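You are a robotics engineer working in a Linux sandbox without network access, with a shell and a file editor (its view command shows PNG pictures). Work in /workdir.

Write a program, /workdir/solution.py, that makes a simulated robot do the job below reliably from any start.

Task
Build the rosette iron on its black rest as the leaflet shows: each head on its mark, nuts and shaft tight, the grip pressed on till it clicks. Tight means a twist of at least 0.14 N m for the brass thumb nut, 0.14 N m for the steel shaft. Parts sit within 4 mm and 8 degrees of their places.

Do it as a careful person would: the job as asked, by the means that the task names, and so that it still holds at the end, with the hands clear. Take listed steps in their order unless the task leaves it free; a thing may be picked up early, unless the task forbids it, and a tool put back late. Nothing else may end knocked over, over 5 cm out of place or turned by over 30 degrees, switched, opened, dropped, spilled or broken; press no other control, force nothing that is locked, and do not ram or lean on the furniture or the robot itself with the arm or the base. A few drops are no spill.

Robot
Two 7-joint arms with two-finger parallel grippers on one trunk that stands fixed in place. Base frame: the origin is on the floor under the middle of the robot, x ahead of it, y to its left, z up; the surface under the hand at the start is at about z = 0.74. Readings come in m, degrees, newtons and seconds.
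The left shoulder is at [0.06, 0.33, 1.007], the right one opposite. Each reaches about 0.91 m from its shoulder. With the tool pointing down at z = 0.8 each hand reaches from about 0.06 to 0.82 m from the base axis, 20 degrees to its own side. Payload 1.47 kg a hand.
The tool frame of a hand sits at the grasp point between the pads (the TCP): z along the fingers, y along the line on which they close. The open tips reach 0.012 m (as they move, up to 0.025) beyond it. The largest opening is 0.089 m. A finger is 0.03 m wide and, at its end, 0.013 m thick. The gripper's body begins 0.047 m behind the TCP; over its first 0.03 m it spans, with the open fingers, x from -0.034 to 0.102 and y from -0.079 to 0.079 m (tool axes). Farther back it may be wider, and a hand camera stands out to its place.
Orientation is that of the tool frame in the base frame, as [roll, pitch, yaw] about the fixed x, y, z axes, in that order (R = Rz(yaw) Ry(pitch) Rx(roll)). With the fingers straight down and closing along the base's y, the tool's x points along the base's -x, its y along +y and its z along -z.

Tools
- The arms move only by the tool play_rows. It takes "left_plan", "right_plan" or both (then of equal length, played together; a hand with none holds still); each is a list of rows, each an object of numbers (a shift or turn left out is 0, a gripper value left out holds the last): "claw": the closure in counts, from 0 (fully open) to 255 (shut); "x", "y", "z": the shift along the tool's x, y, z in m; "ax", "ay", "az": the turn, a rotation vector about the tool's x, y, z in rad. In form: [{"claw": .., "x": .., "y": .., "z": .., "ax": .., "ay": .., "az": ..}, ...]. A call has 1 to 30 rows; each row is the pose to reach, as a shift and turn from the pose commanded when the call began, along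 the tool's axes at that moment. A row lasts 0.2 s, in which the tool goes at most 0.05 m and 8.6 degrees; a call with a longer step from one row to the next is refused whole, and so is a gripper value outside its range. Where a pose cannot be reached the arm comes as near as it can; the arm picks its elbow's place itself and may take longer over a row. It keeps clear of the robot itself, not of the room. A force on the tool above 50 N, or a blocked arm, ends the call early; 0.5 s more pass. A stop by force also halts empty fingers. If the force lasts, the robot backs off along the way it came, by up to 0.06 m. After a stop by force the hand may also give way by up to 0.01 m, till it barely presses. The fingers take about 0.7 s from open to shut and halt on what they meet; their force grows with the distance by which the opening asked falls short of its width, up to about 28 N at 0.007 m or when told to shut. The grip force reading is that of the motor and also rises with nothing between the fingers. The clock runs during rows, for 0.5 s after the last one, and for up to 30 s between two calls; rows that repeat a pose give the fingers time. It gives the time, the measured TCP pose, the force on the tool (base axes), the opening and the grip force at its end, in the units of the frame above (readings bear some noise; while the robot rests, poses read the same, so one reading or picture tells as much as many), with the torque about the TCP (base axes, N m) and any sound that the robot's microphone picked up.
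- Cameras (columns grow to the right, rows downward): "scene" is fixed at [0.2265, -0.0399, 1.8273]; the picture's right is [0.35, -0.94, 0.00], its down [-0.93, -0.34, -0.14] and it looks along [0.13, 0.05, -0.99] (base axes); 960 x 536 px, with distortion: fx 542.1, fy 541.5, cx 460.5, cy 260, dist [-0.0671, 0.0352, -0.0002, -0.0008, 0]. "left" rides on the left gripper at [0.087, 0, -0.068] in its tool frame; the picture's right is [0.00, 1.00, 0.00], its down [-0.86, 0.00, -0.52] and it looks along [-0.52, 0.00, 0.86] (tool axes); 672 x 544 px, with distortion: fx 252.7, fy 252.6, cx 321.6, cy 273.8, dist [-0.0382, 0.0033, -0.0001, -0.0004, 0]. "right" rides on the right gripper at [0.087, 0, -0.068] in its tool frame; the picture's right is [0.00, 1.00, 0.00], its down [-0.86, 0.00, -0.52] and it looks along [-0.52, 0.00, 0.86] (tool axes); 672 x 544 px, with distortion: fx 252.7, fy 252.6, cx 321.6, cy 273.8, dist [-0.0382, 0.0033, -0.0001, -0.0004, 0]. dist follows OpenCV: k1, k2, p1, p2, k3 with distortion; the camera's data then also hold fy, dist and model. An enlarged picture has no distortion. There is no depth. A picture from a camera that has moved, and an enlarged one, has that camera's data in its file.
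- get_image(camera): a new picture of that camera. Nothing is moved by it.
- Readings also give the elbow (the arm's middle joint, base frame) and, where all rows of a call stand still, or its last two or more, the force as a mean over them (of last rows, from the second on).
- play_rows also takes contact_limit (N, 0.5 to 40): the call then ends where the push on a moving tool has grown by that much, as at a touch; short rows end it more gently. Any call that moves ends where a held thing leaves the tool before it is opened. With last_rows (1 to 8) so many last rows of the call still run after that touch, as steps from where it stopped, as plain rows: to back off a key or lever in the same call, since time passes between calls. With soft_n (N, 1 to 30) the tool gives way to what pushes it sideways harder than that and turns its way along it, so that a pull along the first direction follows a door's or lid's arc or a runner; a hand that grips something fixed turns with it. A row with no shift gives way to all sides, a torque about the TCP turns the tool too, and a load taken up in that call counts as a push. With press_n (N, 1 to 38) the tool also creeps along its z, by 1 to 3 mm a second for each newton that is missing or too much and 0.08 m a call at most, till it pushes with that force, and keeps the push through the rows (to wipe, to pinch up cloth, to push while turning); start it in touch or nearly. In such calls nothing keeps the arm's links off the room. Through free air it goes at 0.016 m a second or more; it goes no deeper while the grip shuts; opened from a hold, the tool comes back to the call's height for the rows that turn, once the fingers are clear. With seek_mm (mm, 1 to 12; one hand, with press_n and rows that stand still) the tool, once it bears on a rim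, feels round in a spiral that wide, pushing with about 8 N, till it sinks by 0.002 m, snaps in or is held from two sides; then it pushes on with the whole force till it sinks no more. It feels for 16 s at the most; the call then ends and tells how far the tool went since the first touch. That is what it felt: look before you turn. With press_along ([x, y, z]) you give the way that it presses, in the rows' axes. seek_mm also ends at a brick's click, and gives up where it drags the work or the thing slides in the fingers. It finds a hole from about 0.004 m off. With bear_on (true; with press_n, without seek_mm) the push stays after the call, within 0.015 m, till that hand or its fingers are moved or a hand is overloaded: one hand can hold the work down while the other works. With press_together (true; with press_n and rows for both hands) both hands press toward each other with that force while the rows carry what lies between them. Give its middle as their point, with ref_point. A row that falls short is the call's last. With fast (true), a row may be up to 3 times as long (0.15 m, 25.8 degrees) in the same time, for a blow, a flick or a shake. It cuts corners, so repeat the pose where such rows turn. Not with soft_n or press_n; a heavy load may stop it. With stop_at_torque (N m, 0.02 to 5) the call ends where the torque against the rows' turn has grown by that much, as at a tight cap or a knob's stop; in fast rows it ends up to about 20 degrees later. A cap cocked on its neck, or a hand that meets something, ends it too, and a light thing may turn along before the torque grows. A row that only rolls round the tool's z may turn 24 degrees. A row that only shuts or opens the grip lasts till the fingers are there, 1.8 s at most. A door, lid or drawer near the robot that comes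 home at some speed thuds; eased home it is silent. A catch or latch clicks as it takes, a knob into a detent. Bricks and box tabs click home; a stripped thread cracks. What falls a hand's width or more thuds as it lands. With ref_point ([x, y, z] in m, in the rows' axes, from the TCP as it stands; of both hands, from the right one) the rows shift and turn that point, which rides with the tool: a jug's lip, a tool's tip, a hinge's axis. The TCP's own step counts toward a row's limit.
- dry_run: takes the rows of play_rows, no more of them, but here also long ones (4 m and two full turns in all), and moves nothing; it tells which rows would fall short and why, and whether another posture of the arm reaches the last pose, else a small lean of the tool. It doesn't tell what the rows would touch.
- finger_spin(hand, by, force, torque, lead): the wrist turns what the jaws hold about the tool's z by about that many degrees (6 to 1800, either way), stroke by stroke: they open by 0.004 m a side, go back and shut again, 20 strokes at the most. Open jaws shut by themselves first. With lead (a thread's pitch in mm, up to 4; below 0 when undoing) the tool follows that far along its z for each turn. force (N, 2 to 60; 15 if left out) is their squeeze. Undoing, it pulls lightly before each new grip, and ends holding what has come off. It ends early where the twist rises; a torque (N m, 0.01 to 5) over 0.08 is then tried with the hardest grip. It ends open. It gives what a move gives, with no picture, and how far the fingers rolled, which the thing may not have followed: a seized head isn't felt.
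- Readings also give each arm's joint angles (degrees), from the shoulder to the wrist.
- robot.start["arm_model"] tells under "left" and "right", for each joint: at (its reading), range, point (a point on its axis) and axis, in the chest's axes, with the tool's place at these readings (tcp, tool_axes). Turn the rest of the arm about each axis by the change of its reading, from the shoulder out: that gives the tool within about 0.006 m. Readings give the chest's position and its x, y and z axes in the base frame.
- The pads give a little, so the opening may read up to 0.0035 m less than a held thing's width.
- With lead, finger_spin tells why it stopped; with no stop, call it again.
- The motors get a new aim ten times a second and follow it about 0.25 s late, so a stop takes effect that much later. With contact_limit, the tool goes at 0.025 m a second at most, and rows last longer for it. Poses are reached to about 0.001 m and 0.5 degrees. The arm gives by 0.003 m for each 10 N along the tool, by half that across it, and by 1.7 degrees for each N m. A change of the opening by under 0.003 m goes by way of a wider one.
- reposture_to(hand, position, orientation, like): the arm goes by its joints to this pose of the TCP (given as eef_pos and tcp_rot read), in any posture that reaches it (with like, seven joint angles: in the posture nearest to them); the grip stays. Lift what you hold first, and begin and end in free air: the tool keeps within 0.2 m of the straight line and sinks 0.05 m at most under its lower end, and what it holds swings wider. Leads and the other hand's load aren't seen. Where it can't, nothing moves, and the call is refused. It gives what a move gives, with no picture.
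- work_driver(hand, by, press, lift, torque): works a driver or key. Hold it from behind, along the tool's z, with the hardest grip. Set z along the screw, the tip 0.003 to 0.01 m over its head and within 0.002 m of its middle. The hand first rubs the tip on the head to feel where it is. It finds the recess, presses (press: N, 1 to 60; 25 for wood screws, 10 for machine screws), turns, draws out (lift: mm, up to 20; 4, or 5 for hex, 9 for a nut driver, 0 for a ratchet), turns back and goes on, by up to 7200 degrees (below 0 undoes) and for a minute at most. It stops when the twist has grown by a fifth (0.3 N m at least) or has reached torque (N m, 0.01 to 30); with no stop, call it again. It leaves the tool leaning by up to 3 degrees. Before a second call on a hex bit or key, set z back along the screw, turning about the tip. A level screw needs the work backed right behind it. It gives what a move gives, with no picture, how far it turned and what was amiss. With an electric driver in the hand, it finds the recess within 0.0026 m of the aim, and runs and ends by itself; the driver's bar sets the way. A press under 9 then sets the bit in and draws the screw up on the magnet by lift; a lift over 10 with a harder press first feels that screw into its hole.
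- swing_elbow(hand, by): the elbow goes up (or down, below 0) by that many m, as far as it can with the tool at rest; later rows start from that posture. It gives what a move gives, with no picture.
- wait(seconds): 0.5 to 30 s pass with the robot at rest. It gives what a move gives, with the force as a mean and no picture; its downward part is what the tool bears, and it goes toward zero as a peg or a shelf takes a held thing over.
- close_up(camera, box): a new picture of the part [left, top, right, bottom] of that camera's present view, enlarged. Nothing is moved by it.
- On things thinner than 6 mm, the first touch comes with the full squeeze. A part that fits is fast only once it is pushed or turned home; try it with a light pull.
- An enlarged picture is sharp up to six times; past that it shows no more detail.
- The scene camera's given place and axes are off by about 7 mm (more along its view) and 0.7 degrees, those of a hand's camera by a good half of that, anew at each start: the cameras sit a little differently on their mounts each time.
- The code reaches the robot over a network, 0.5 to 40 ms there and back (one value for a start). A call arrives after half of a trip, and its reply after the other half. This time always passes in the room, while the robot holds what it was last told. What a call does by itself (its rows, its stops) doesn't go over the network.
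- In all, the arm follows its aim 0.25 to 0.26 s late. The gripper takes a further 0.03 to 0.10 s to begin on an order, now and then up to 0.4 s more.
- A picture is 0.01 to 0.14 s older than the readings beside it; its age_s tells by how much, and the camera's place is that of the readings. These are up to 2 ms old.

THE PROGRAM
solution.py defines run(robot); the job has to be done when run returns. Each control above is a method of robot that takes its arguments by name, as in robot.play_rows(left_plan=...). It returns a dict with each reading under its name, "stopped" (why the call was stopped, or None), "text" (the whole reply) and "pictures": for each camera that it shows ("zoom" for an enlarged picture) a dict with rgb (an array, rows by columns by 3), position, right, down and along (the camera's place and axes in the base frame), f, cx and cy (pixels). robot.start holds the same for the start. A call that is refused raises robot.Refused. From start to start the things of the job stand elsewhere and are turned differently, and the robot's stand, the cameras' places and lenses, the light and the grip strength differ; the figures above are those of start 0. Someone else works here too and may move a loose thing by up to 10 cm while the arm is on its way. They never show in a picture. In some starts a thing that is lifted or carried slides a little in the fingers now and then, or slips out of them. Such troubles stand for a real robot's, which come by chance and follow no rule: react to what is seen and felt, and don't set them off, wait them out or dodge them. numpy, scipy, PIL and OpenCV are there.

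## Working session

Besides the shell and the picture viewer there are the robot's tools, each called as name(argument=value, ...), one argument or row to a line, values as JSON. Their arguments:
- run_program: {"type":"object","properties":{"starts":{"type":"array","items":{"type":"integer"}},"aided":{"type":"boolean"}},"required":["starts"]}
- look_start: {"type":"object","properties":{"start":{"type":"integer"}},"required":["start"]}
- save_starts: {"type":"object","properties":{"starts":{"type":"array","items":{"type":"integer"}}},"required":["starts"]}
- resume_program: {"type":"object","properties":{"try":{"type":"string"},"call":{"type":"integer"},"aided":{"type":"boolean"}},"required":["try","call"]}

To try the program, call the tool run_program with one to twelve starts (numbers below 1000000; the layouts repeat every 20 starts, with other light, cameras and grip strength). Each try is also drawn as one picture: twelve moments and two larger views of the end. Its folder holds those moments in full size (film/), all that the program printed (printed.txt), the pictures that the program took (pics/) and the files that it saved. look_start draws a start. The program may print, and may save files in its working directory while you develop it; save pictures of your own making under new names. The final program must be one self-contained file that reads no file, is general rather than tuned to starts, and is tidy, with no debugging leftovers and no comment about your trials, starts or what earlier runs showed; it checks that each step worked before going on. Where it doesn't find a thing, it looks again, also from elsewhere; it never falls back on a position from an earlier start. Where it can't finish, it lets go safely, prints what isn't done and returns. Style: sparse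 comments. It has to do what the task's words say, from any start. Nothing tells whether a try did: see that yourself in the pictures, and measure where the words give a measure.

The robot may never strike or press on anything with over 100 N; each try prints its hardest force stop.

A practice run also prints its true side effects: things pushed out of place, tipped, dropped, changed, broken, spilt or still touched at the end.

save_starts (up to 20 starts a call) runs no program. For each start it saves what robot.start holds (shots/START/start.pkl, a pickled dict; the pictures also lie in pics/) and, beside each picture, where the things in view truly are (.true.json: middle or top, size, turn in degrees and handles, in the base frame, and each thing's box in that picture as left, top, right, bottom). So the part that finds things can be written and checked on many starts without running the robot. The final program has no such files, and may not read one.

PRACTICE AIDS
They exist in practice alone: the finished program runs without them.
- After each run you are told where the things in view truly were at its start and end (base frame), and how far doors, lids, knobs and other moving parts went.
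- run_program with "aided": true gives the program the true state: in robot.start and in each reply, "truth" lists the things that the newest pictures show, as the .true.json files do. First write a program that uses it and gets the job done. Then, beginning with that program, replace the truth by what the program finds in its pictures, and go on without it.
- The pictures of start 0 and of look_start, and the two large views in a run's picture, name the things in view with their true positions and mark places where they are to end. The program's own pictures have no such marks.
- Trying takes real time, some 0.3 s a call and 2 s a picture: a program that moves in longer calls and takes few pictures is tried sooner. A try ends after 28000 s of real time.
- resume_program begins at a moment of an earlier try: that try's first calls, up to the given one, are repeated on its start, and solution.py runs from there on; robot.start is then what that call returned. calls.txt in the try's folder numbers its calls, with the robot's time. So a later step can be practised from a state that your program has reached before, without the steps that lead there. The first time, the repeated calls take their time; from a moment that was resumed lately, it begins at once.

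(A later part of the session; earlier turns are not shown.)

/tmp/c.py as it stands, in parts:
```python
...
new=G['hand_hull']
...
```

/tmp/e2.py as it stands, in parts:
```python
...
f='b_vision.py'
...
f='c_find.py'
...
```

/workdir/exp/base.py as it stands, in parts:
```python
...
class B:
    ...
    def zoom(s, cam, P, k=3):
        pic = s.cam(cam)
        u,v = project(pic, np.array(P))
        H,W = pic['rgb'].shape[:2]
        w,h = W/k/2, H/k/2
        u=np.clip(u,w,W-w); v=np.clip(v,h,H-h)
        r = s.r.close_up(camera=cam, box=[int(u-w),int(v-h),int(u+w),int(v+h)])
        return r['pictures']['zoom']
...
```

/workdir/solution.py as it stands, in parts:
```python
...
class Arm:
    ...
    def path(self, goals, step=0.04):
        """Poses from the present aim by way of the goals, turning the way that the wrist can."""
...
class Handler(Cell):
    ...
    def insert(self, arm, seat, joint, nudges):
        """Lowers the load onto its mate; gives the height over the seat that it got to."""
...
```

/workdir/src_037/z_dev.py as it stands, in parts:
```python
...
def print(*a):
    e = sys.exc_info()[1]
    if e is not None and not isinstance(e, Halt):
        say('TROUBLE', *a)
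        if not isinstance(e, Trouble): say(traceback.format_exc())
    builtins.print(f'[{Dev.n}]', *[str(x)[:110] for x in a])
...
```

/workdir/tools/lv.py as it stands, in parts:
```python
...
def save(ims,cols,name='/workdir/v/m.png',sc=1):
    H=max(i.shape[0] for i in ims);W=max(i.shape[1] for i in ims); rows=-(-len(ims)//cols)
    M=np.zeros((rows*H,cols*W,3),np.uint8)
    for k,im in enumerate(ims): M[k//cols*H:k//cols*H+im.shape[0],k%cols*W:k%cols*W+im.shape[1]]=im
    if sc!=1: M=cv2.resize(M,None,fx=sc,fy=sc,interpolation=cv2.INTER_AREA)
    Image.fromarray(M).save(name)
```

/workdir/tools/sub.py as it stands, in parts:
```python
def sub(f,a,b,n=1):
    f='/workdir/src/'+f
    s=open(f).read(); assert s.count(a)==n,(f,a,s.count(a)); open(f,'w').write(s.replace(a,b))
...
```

```bash
cd /workdir; python3 - <<'E'
from PIL import Image; import glob
import numpy as np
P=sorted(glob.glob('runs/037_start161/pics/*zoom.png'),key=lambda f:int(f.split('/')[-1].split('_')[0]))
print(len(P),[p.split('/')[-1][:3] for p in P])
S=P[-44:-24]
M=Image.new('RGB',(5*336,4*272))
for k,p in enumerate(S): M.paste(Image.open(p).convert('RGB').resize((336,272)),(k%5*336,k//5*272))
M.save('v/m.png'); print([p.split('/')[-1][:3] for p in S])
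P=sorted(glob.glob('runs/037_start159/pics/*zoom.png'),key=lambda f:int(f.split('/')[-1].split('_')[0]))
S=P[:4]+P[-50:-34]
M=Image.new('RGB',(5*336,4*272))
for k,p in enumerate(S): M.paste(Image.open(p).convert('RGB').resize((336,272)),(k%5*336,k//5*272))
M.save('v/n.png'); print([p.split('/')[-1][:3] for p in S])
E
sed -n '150,290p' runs/037_start161/calls.txt | cut -c1-60 | paste - - - - | cut -c1-200 | head -40; cat src/c_find.py | sed -n '55,175p'
```

```text
83 ['006', '011', '014', '016', '021', '025', '029', '032', '036', '038', '041', '045', '048', '051', '054', '056', '061', '066', '071', '076', '081', '086', '089', '097', '106', '110', '112', '119', '127', '131', '136', '144', '152', '155', '160', '168', '179', '189', '192', '194', '202', '213', '218', '221', '229', '236', '238', '265', '268', '278', '283', '287', '295', '306', '317', '320', '327', '329', '332', '334', '337', '340', '343', '348', '351', '355', '358', '361', '364', '368', '372', '376', '380', '384', '387', '391', '394', '398', '402', '406', '410', '414', '417']
['194', '202', '213', '218', '221', '229', '236', '238', '265', '268', '278', '283', '287', '295', '306', '317', '320', '327', '329', '332']
['005', '009', '011', '013', '493', '516', '528', '530', '532', '534', '539', '541', '543', '545', '550', '554', '556', '559', '565', '567']
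150 246.5 s play_rows	151 250.9 s play_rows	152 252.0 s play_rows	153 253.5 s play_rows
154 254.4 s play_rows	155 256.0 s play_rows	156 257.1 s play_rows	157 258.2 s play_rows
158 258.3 s close_up	159 261.0 s play_rows	160 262.1 s play_rows	161 262.1 s close_up
162 265.3 s play_rows	163 265.3 s close_up	164 267.4 s play_rows	165 269.7 s play_rows
166 270.9 s play_rows	167 273.9 s play_rows	168 275.0 s play_rows	169 276.2 s play_rows
170 276.2 s close_up	171 278.1 s play_rows	172 279.3 s play_rows	173 283.9 s play_rows
174 285.0 s play_rows	175 288.4 s play_rows	176 289.3 s play_rows	177 290.6 s play_rows
178 291.8 s play_rows	179 292.9 s play_rows	180 292.9 s close_up	181 297.2 s play_rows
182 300.1 s play_rows	183 301.3 s play_rows	184 301.3 s close_up	185 304.4 s play_rows
186 305.6 s play_rows	187 305.6 s close_up	188 313.9 s play_rows	189 316.9 s play_rows
190 318.0 s play_rows	191 321.1 s play_rows	192 322.2 s play_rows	193 323.4 s play_rows
194 323.4 s close_up	195 325.3 s play_rows	196 329.7 s play_rows	197 331.8 s play_rows
198 332.7 s play_rows	199 334.0 s play_rows	200 334.1 s close_up	201 335.5 s play_rows
202 335.5 s close_up	203 336.7 s play_rows	204 339.1 s play_rows	205 342.6 s play_rows
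206 346.6 s play_rows	207 347.7 s play_rows	208 351.2 s play_rows	209 355.3 s play_rows
210 356.5 s play_rows	211 360.0 s play_rows	212 363.9 s play_rows	213 365.1 s play_rows
214 368.6 s play_rows	215 372.5 s play_rows	216 373.7 s play_rows	217 377.2 s play_rows
218 381.3 s play_rows	219 382.5 s play_rows	220 386.1 s play_rows	221 390.2 s play_rows
222 391.3 s play_rows	223 394.8 s play_rows	224 398.9 s play_rows	225 400.0 s play_rows
226 400.0 s close_up	227 402.2 s play_rows	228 403.3 s play_rows	229 403.4 s close_up
230 405.6 s play_rows	231 412.2 s play_rows	232 413.7 s play_rows	233 415.6 s play_rows
234 419.8 s play_rows	235 420.9 s play_rows	236 422.7 s play_rows	237 423.8 s play_rows
238 423.9 s close_up	239 425.6 s play_rows	240 429.4 s play_rows	241 431.9 s reposture_to
242 433.0 s play_rows	243 433.1 s close_up	244 436.5 s play_rows	245 437.6 s play_rows
246 438.8 s play_rows	247 438.8 s close_up	248 446.6 s play_rows	249 449.3 s play_rows
250 450.3 s play_rows	251 454.8 s play_rows	252 456.0 s play_rows	253 457.1 s play_rows
254 457.1 s close_up	255 459.1 s play_rows	256 463.6 s play_rows	257 464.8 s play_rows
258 466.0 s play_rows	259 466.8 s play_rows	260 467.5 s play_rows	261 468.8 s play_rows
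262 469.9 s play_rows	263 471.1 s play_rows	264 471.1 s close_up	265 472.9 s play_rows
266 477.0 s play_rows	267 478.4 s play_rows	268 479.9 s play_rows	269 480.7 s play_rows
270 481.8 s play_rows	271 483.4 s play_rows	272 485.3 s play_rows	273 486.2 s play_rows
274 487.6 s play_rows	275 487.6 s close_up	276 491.8 s play_rows	277 495.0 s play_rows
278 495.1 s close_up	279 496.3 s play_rows	280 498.6 s play_rows	281 501.0 s play_rows
282 502.9 s play_rows	283 504.2 s play_rows	284 504.2 s close_up	285 506.2 s play_rows
286 506.2 s close_up	287 507.4 s play_rows	288 509.8 s play_rows	289 509.8 s close_up
290 511.6 s play_rows			
            found.append((centre, m['m00'] * (grid.step / MM) ** 2, grid.place(line[:, 0])))
    return found


def wood_balance(rgb):
    """Channel gains that give the bench its usual tone, and brighten it if the camera is dim."""
    r, g, b = rgb[::3, ::3].reshape(-1, 3).T + 1.0
    lit = (r > min(60, 0.4 * np.percentile(r, 85))) & (r < 250)
    wood = lit & (g < 0.96 * r) & (g > 0.68 * r) & (b < 0.83 * g) & (b > 0.48 * g)
    if wood.mean() < 0.03:
        return np.ones(3)
    tint = np.array([1, 0.82 / np.median(g[wood] / r[wood]), 0.56 / np.median(b[wood] / r[wood])])
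    return tint * max(1, 150 / np.median(r[wood]))


def colours(rgb):
    hue, sat, val = cv2.split(cv2.cvtColor(cv2.GaussianBlur(rgb, (0, 0), 0.7), cv2.COLOR_RGB2HSV))
    wood = (hue > 30) & (hue < 41) & (sat > 0.22) & (sat < 0.68) & (val > 45)
    unclipped = wood & (val < 250)
    usual = np.median(val[wood]) if wood.mean() > 0.05 else 190
    hue = wrap(hue + 35.5 - (np.median(hue[unclipped]) if unclipped.mean() > 0.05 else 35.5))
    gleam = (sat > np.where(val > 1.15 * usual, 0.18, 0.3)) & (val > 190)
    gleam &= hue > np.where(val > 1.35 * usual, 38.3, 40.5)
    glare = (sat > 0.17) & (val > 170) & (hue < 17 + val / 17.5)
    return {
        'wood': wood,
        'burnt': (val > 246) & (hue > 36) & (hue < 85) & (sat > 0.05) & (sat < 0.46),
        'green': (hue > 105) & (hue < 175) & (sat > 0.12) & (val > 25),
        'blue': (hue < -120) & (hue > -165) & (sat > 0.3) & (val > 35),
        'white': (sat < np.where((hue > 105) & (hue < 175), 0.1, 0.21)) & (val > 75),
        'red': (np.abs(hue - 5) < 14) & (sat > 0.5) & (val > 60),
        'brass': (hue < 62) & (((hue > 40.5) & (sat > 0.72) & (val > 55)) | gleam),
        'orange': (hue > 8) & (((hue < 21 + 18 * sat) & (sat > 0.5) & (val > 45)) | glare),
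    }


def find_rest(view):
    """The rest's pose, from four red marks on the corners of a square, or None."""
    z = POCKETS
    grid = footprint(view, [0.1, -0.6], [0.9, 0.6], 1.5 * MM)
    rgb, seen = grid.draw(view, z)
    marks = np.array([c for c, area, _ in blobs(tidy(colours(rgb)['red'] & seen, 1, 5), grid) if 450 < area < 2400])
    for a in marks:
        for b in marks:
            middle, half = (a + b) / 2, (a - b) / 2
            others = middle + np.outer([1, -1], [-half[1], half[0]])
            if abs(np.hypot(*half) - 56.6 * MM) < 4 * MM and distances(marks, others).min(0).max() < 7 * MM:
                yaw = np.arctan2(half[1], half[0]) / DEG + 45
                starts = [upright([*middle, z], yaw + quarter) for quarter in (0, 90, 180, 270)]
                pose, score = best_fit([view], MARKS, starts, (5, 5, 8, 1, 1, 2), keep=1)
                return upright([*view.on_plane(view.project(pose.p), z)], pose.yaw) if score > 0.45 else None
    return None


def calibrate(views):
    """The camera's true seat on the hand and the rest's pose, from views of the marks at several turns."""
    corners = np.array([seat.p for seat in SEATS.values()])
    sightings = []
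    for view in views:
        rest = find_rest(view)
        if rest is not None:
            pose = fit([view], MARKS, rest, (9, 9, 9, 2, 2, 3))[0]
            sightings.append((view, view.project(pose.out(corners)), rest))
    if len(sightings) < 4:
        raise Trouble('the marks were not seen well enough to set the camera')

    def errors(x):
        found, places = [], upright(x[6:9], x[9]).out(corners)
        for view, pixels, _ in sightings:
            view.remount(x[:6])
            found.append((view.on_plane(pixels, x[8]) - places)[:, :2].ravel() / (0.1 * MM))
        return np.concatenate(found + [x[:3] / (8 * MM), x[3:6] / DEG, [(x[8] - POCKETS) / (0.1 * MM)]])

    rest = sightings[0][2]
    x = least_squares(errors, np.r_[np.zeros(6), rest.p, rest.yaw], x_scale=[MM] * 9 + [1]).x
    x = least_squares(errors, x, x_scale=[MM] * 9 + [1], loss='soft_l1', f_scale=2).x
    return x[:6], upright(x[6:9], x[9]), np.sqrt(np.mean(errors(x)[:-7] ** 2)) * 0.1 * MM


class Search:
    """Looks for loose parts in one view."""

    # colour, (height, radius) of the discs that show it, least share
    DISCS = {'nut': ('brass', [(8, 10)], 0.22), 'guard': ('orange', [(9, 26)], 0.6),
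             'grip': ('orange', [(20, 9), (42, 12), (66, 13), (78, 9)], 0.45),
             'shaft': ('glint', [(17, 12), (59, 7), (105, 4)], 0.07)}

    def __init__(self, view, bench):
        self.view, self.grid = view, footprint(view, bench.low, bench.high, 2 * MM)
        self.tones = {name: mask.astype(np.float32) for name, mask in colours(view.rgb).items()}
        width = max(5, 9 * MM * view.f / (view.eye.p[2] - BENCH))
        self.share_out_burnt(0.8 * width)
        glint = cv2.morphologyEx(greyness(view.rgb), cv2.MORPH_TOPHAT, np.ones((int(width),) * 2))
        self.tones['glint'] = np.clip(glint / 25 - 0.4, 0, 1)
        marks = view.silhouettes([Thing(kind, bench.rest * seat) for kind, seat in SEATS.items()])
        self.tones['orange'] *= 1 - self.tones['red'] * marks
        self.seen = view.sees(self.grid.points(BENCH + 4 * MM))
        self.on_rest = bench.on_rest(self.grid.points(0))
        self.ground = self.tone('wood', 0) + self.tone('green', 0) > 0.5
        self.paper = np.zeros(self.grid.shape, np.uint8)
        behind = self.grid.points(0)[..., 0] > bench.rest.p[0] + 0.09
        white = tidy(tidy((self.tone('white', 0) > 0.5) & behind, 1, 3), 19, 31)
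        for line in cv2.findContours(white, cv2.RETR_EXTERNAL, cv2.CHAIN_APPROX_SIMPLE)[0]:
            if cv2.contourArea(line) * self.grid.step ** 2 > 0.06 ** 2:
                cv2.fillConvexPoly(self.paper, cv2.convexHull(line), 1)
        self.open = self.seen & (cv2.dilate(self.paper, disc(7)) == 0)
        self.spectra = {}

    def share_out_burnt(self, width):
        """Overexposed, wood and brass look alike: wide areas are wood, narrow ones may be brass."""
        tones = self.tones
        wide = tones['burnt'] * cv2.dilate(tidy(tones['burnt'] + tones['wood'] > 0, width, 1), disc(3))
        tones['wood'] = np.maximum(tones['wood'], wide)
        tones['brass'] = np.maximum(tones['brass'], 0.6 * tones['burnt']) * (1 - wide)
        tones['white'] *= 1 - wide

    def tone(self, name, z):
        return self.view.sample(self.tones[name], self.grid.points(BENCH + 4 * MM + z))

    def hide(self, tone, things):
        solid = [thing for thing in things if tone == 'glint' or not thing.shape.period]
```

View /workdir/v/m.png

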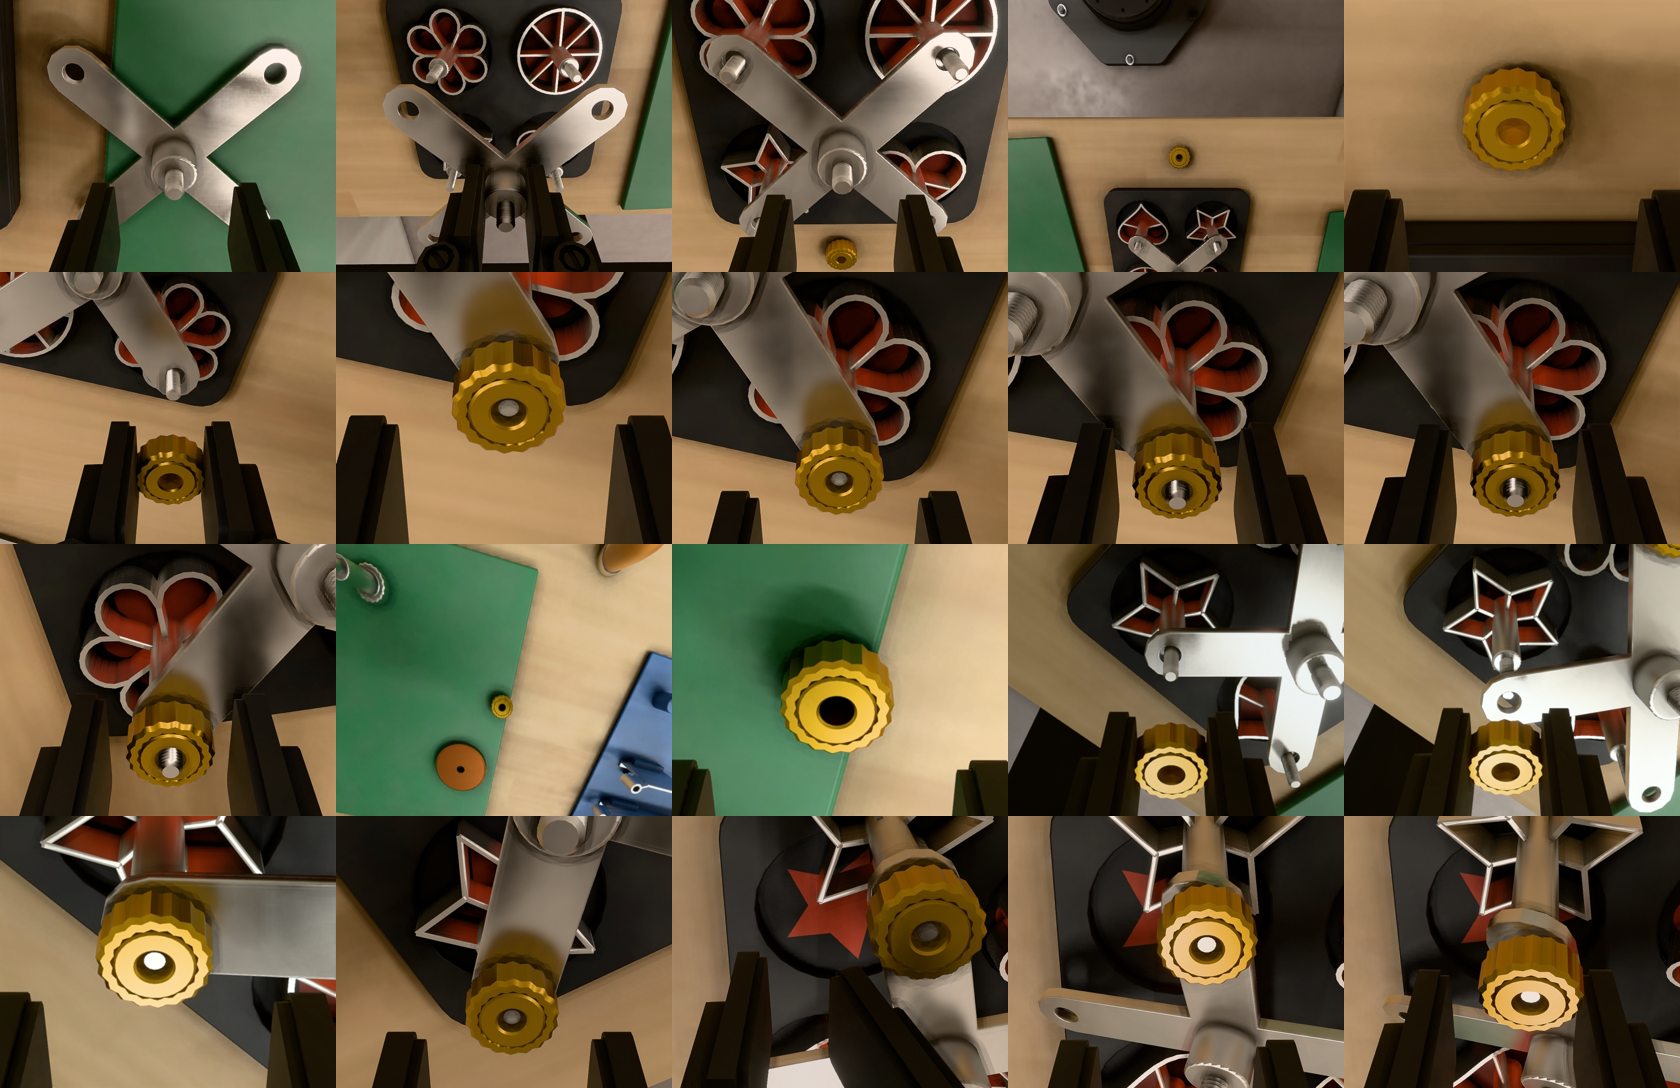

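View /workdir/v/n.png

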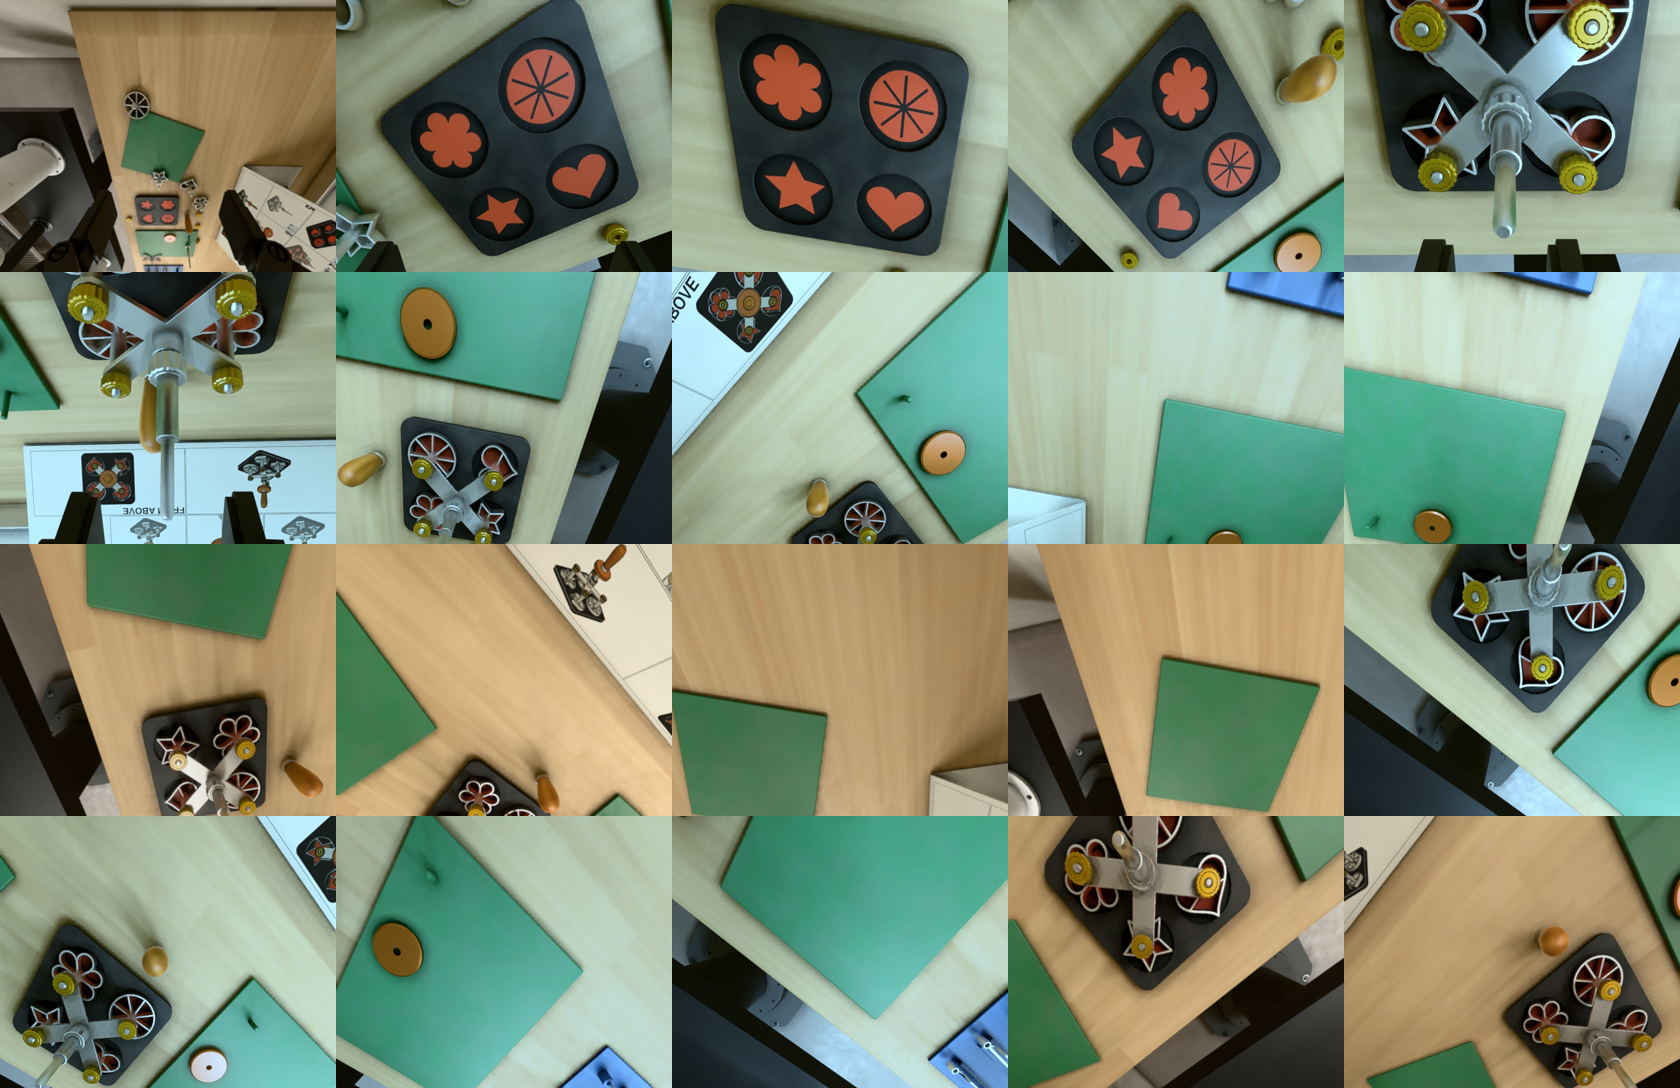

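```bash
cd /workdir && cat > /tmp/e.py <<'E'
import sys; sys.path.insert(0,'tools')
from sub import *
sub('c_find.py','''    wood = lit & (g < 0.96 * r) & (g > 0.68 * r) & (b < 0.83 * g) & (b > 0.48 * g)
    if wood.mean() < 0.03:
''','''    wood, greenish = (lit & (g < most * r) & (g > 0.68 * r) & (b < bluest * g) & (b > 0.48 * g)
                      for most, bluest in ((0.96, 0.83), (1.15, 0.9)))
    greenish &= g > 0.96 * r
    if greenish.sum() > wood.sum():
        wood |= greenish
    if wood.mean() < 0.03:
''')
E
python3 /tmp/e.py; tools/build.sh final; cat > /tmp/f.py <<'E'
import runpy,glob,numpy as np
from PIL import Image
N=runpy.run_path('solution.py'); O=runpy.run_path('final_037.py')
n=0
for f in sorted(glob.glob('runs/03[2-7]_start*/pics/000_[lr]*.png')+glob.glob('shots/*/pics/000_[lr]*.png')):
    rgb=np.array(Image.open(f).convert('RGB')); a,b=O['wood_balance'](rgb),N['wood_balance'](rgb); n+=1
    if np.abs(a-b).max()>1e-6 or (a==1).all(): print(f,a.round(2),b.round(2))
print(n)
rgb=np.array(Image.open('runs/037_start159/pics/000_right.png').convert('RGB')); gain=N['wood_balance'](rgb)
ims=[]
for k in ('528','530','556'):
    im=np.array(Image.open(f'runs/037_start159/pics/{k}_zoom.png').convert('RGB')); im=np.uint8(np.clip(im*gain,0,255)); c=N['colours'](im)
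    ims.append(np.vstack([im,np.uint8(np.dstack([c['orange'],c['green'],c['wood']]))*255])[::2,::2])
Image.fromarray(np.hstack(ims)).save('v/m.png')
E
timeout 40 python3 /tmp/f.py; awk 'length>120' solution.py | wc -l
```

```text
2165 solution.py
runs/037_start159/pics/000_right.png [1. 1. 1.] [1.12 0.84 0.7 ]
164
0
```

View /workdir/v/m.png

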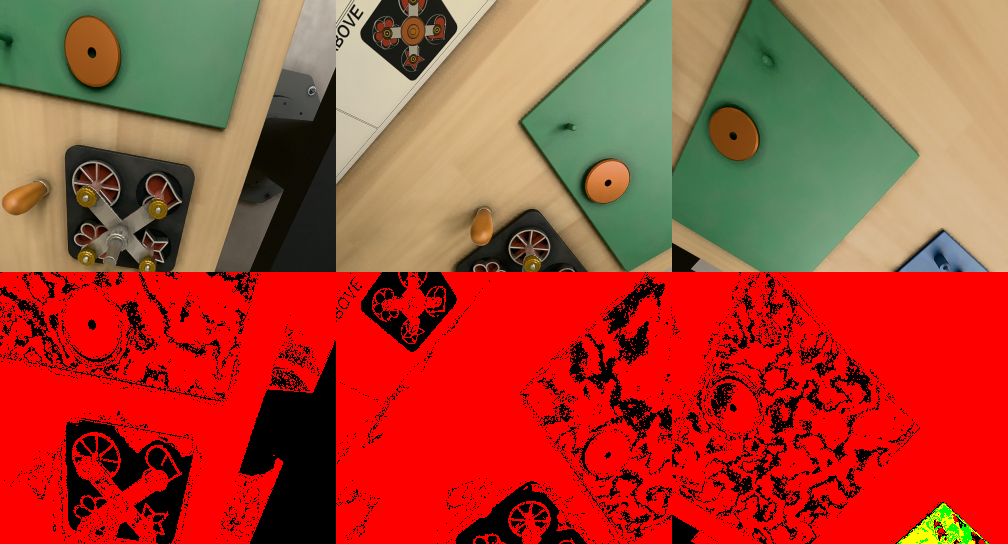

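```bash
cd /workdir && cat > /tmp/f.py <<'E'
import runpy,glob,numpy as np
from PIL import Image
N=runpy.run_path('solution.py')
rgb=np.array(Image.open('runs/037_start159/pics/000_right.png').convert('RGB')); gain=N['wood_balance'](rgb)
ims=[]
for k in ('528','530','556'):
    im=np.array(Image.open(f'runs/037_start159/pics/{k}_zoom.png').convert('RGB')); im=np.float32(im*gain); c=N['colours'](im)
    ims.append((np.uint8(np.dstack([c['orange'],c['green'],c['wood']]))*255)[::2,::2])
ims.append(np.zeros_like(ims[0]))
B=[np.array(Image.open(f'runs/037_start161/pics/{k}_zoom.png').convert('RGB')) for k in ('295','306')]
Image.fromarray(np.vstack([np.hstack(ims),np.hstack(B)])).save('v/m.png')
E
timeout 40 python3 /tmp/f.py; cp solution.py final_038.py
```

```text
(no output)
```

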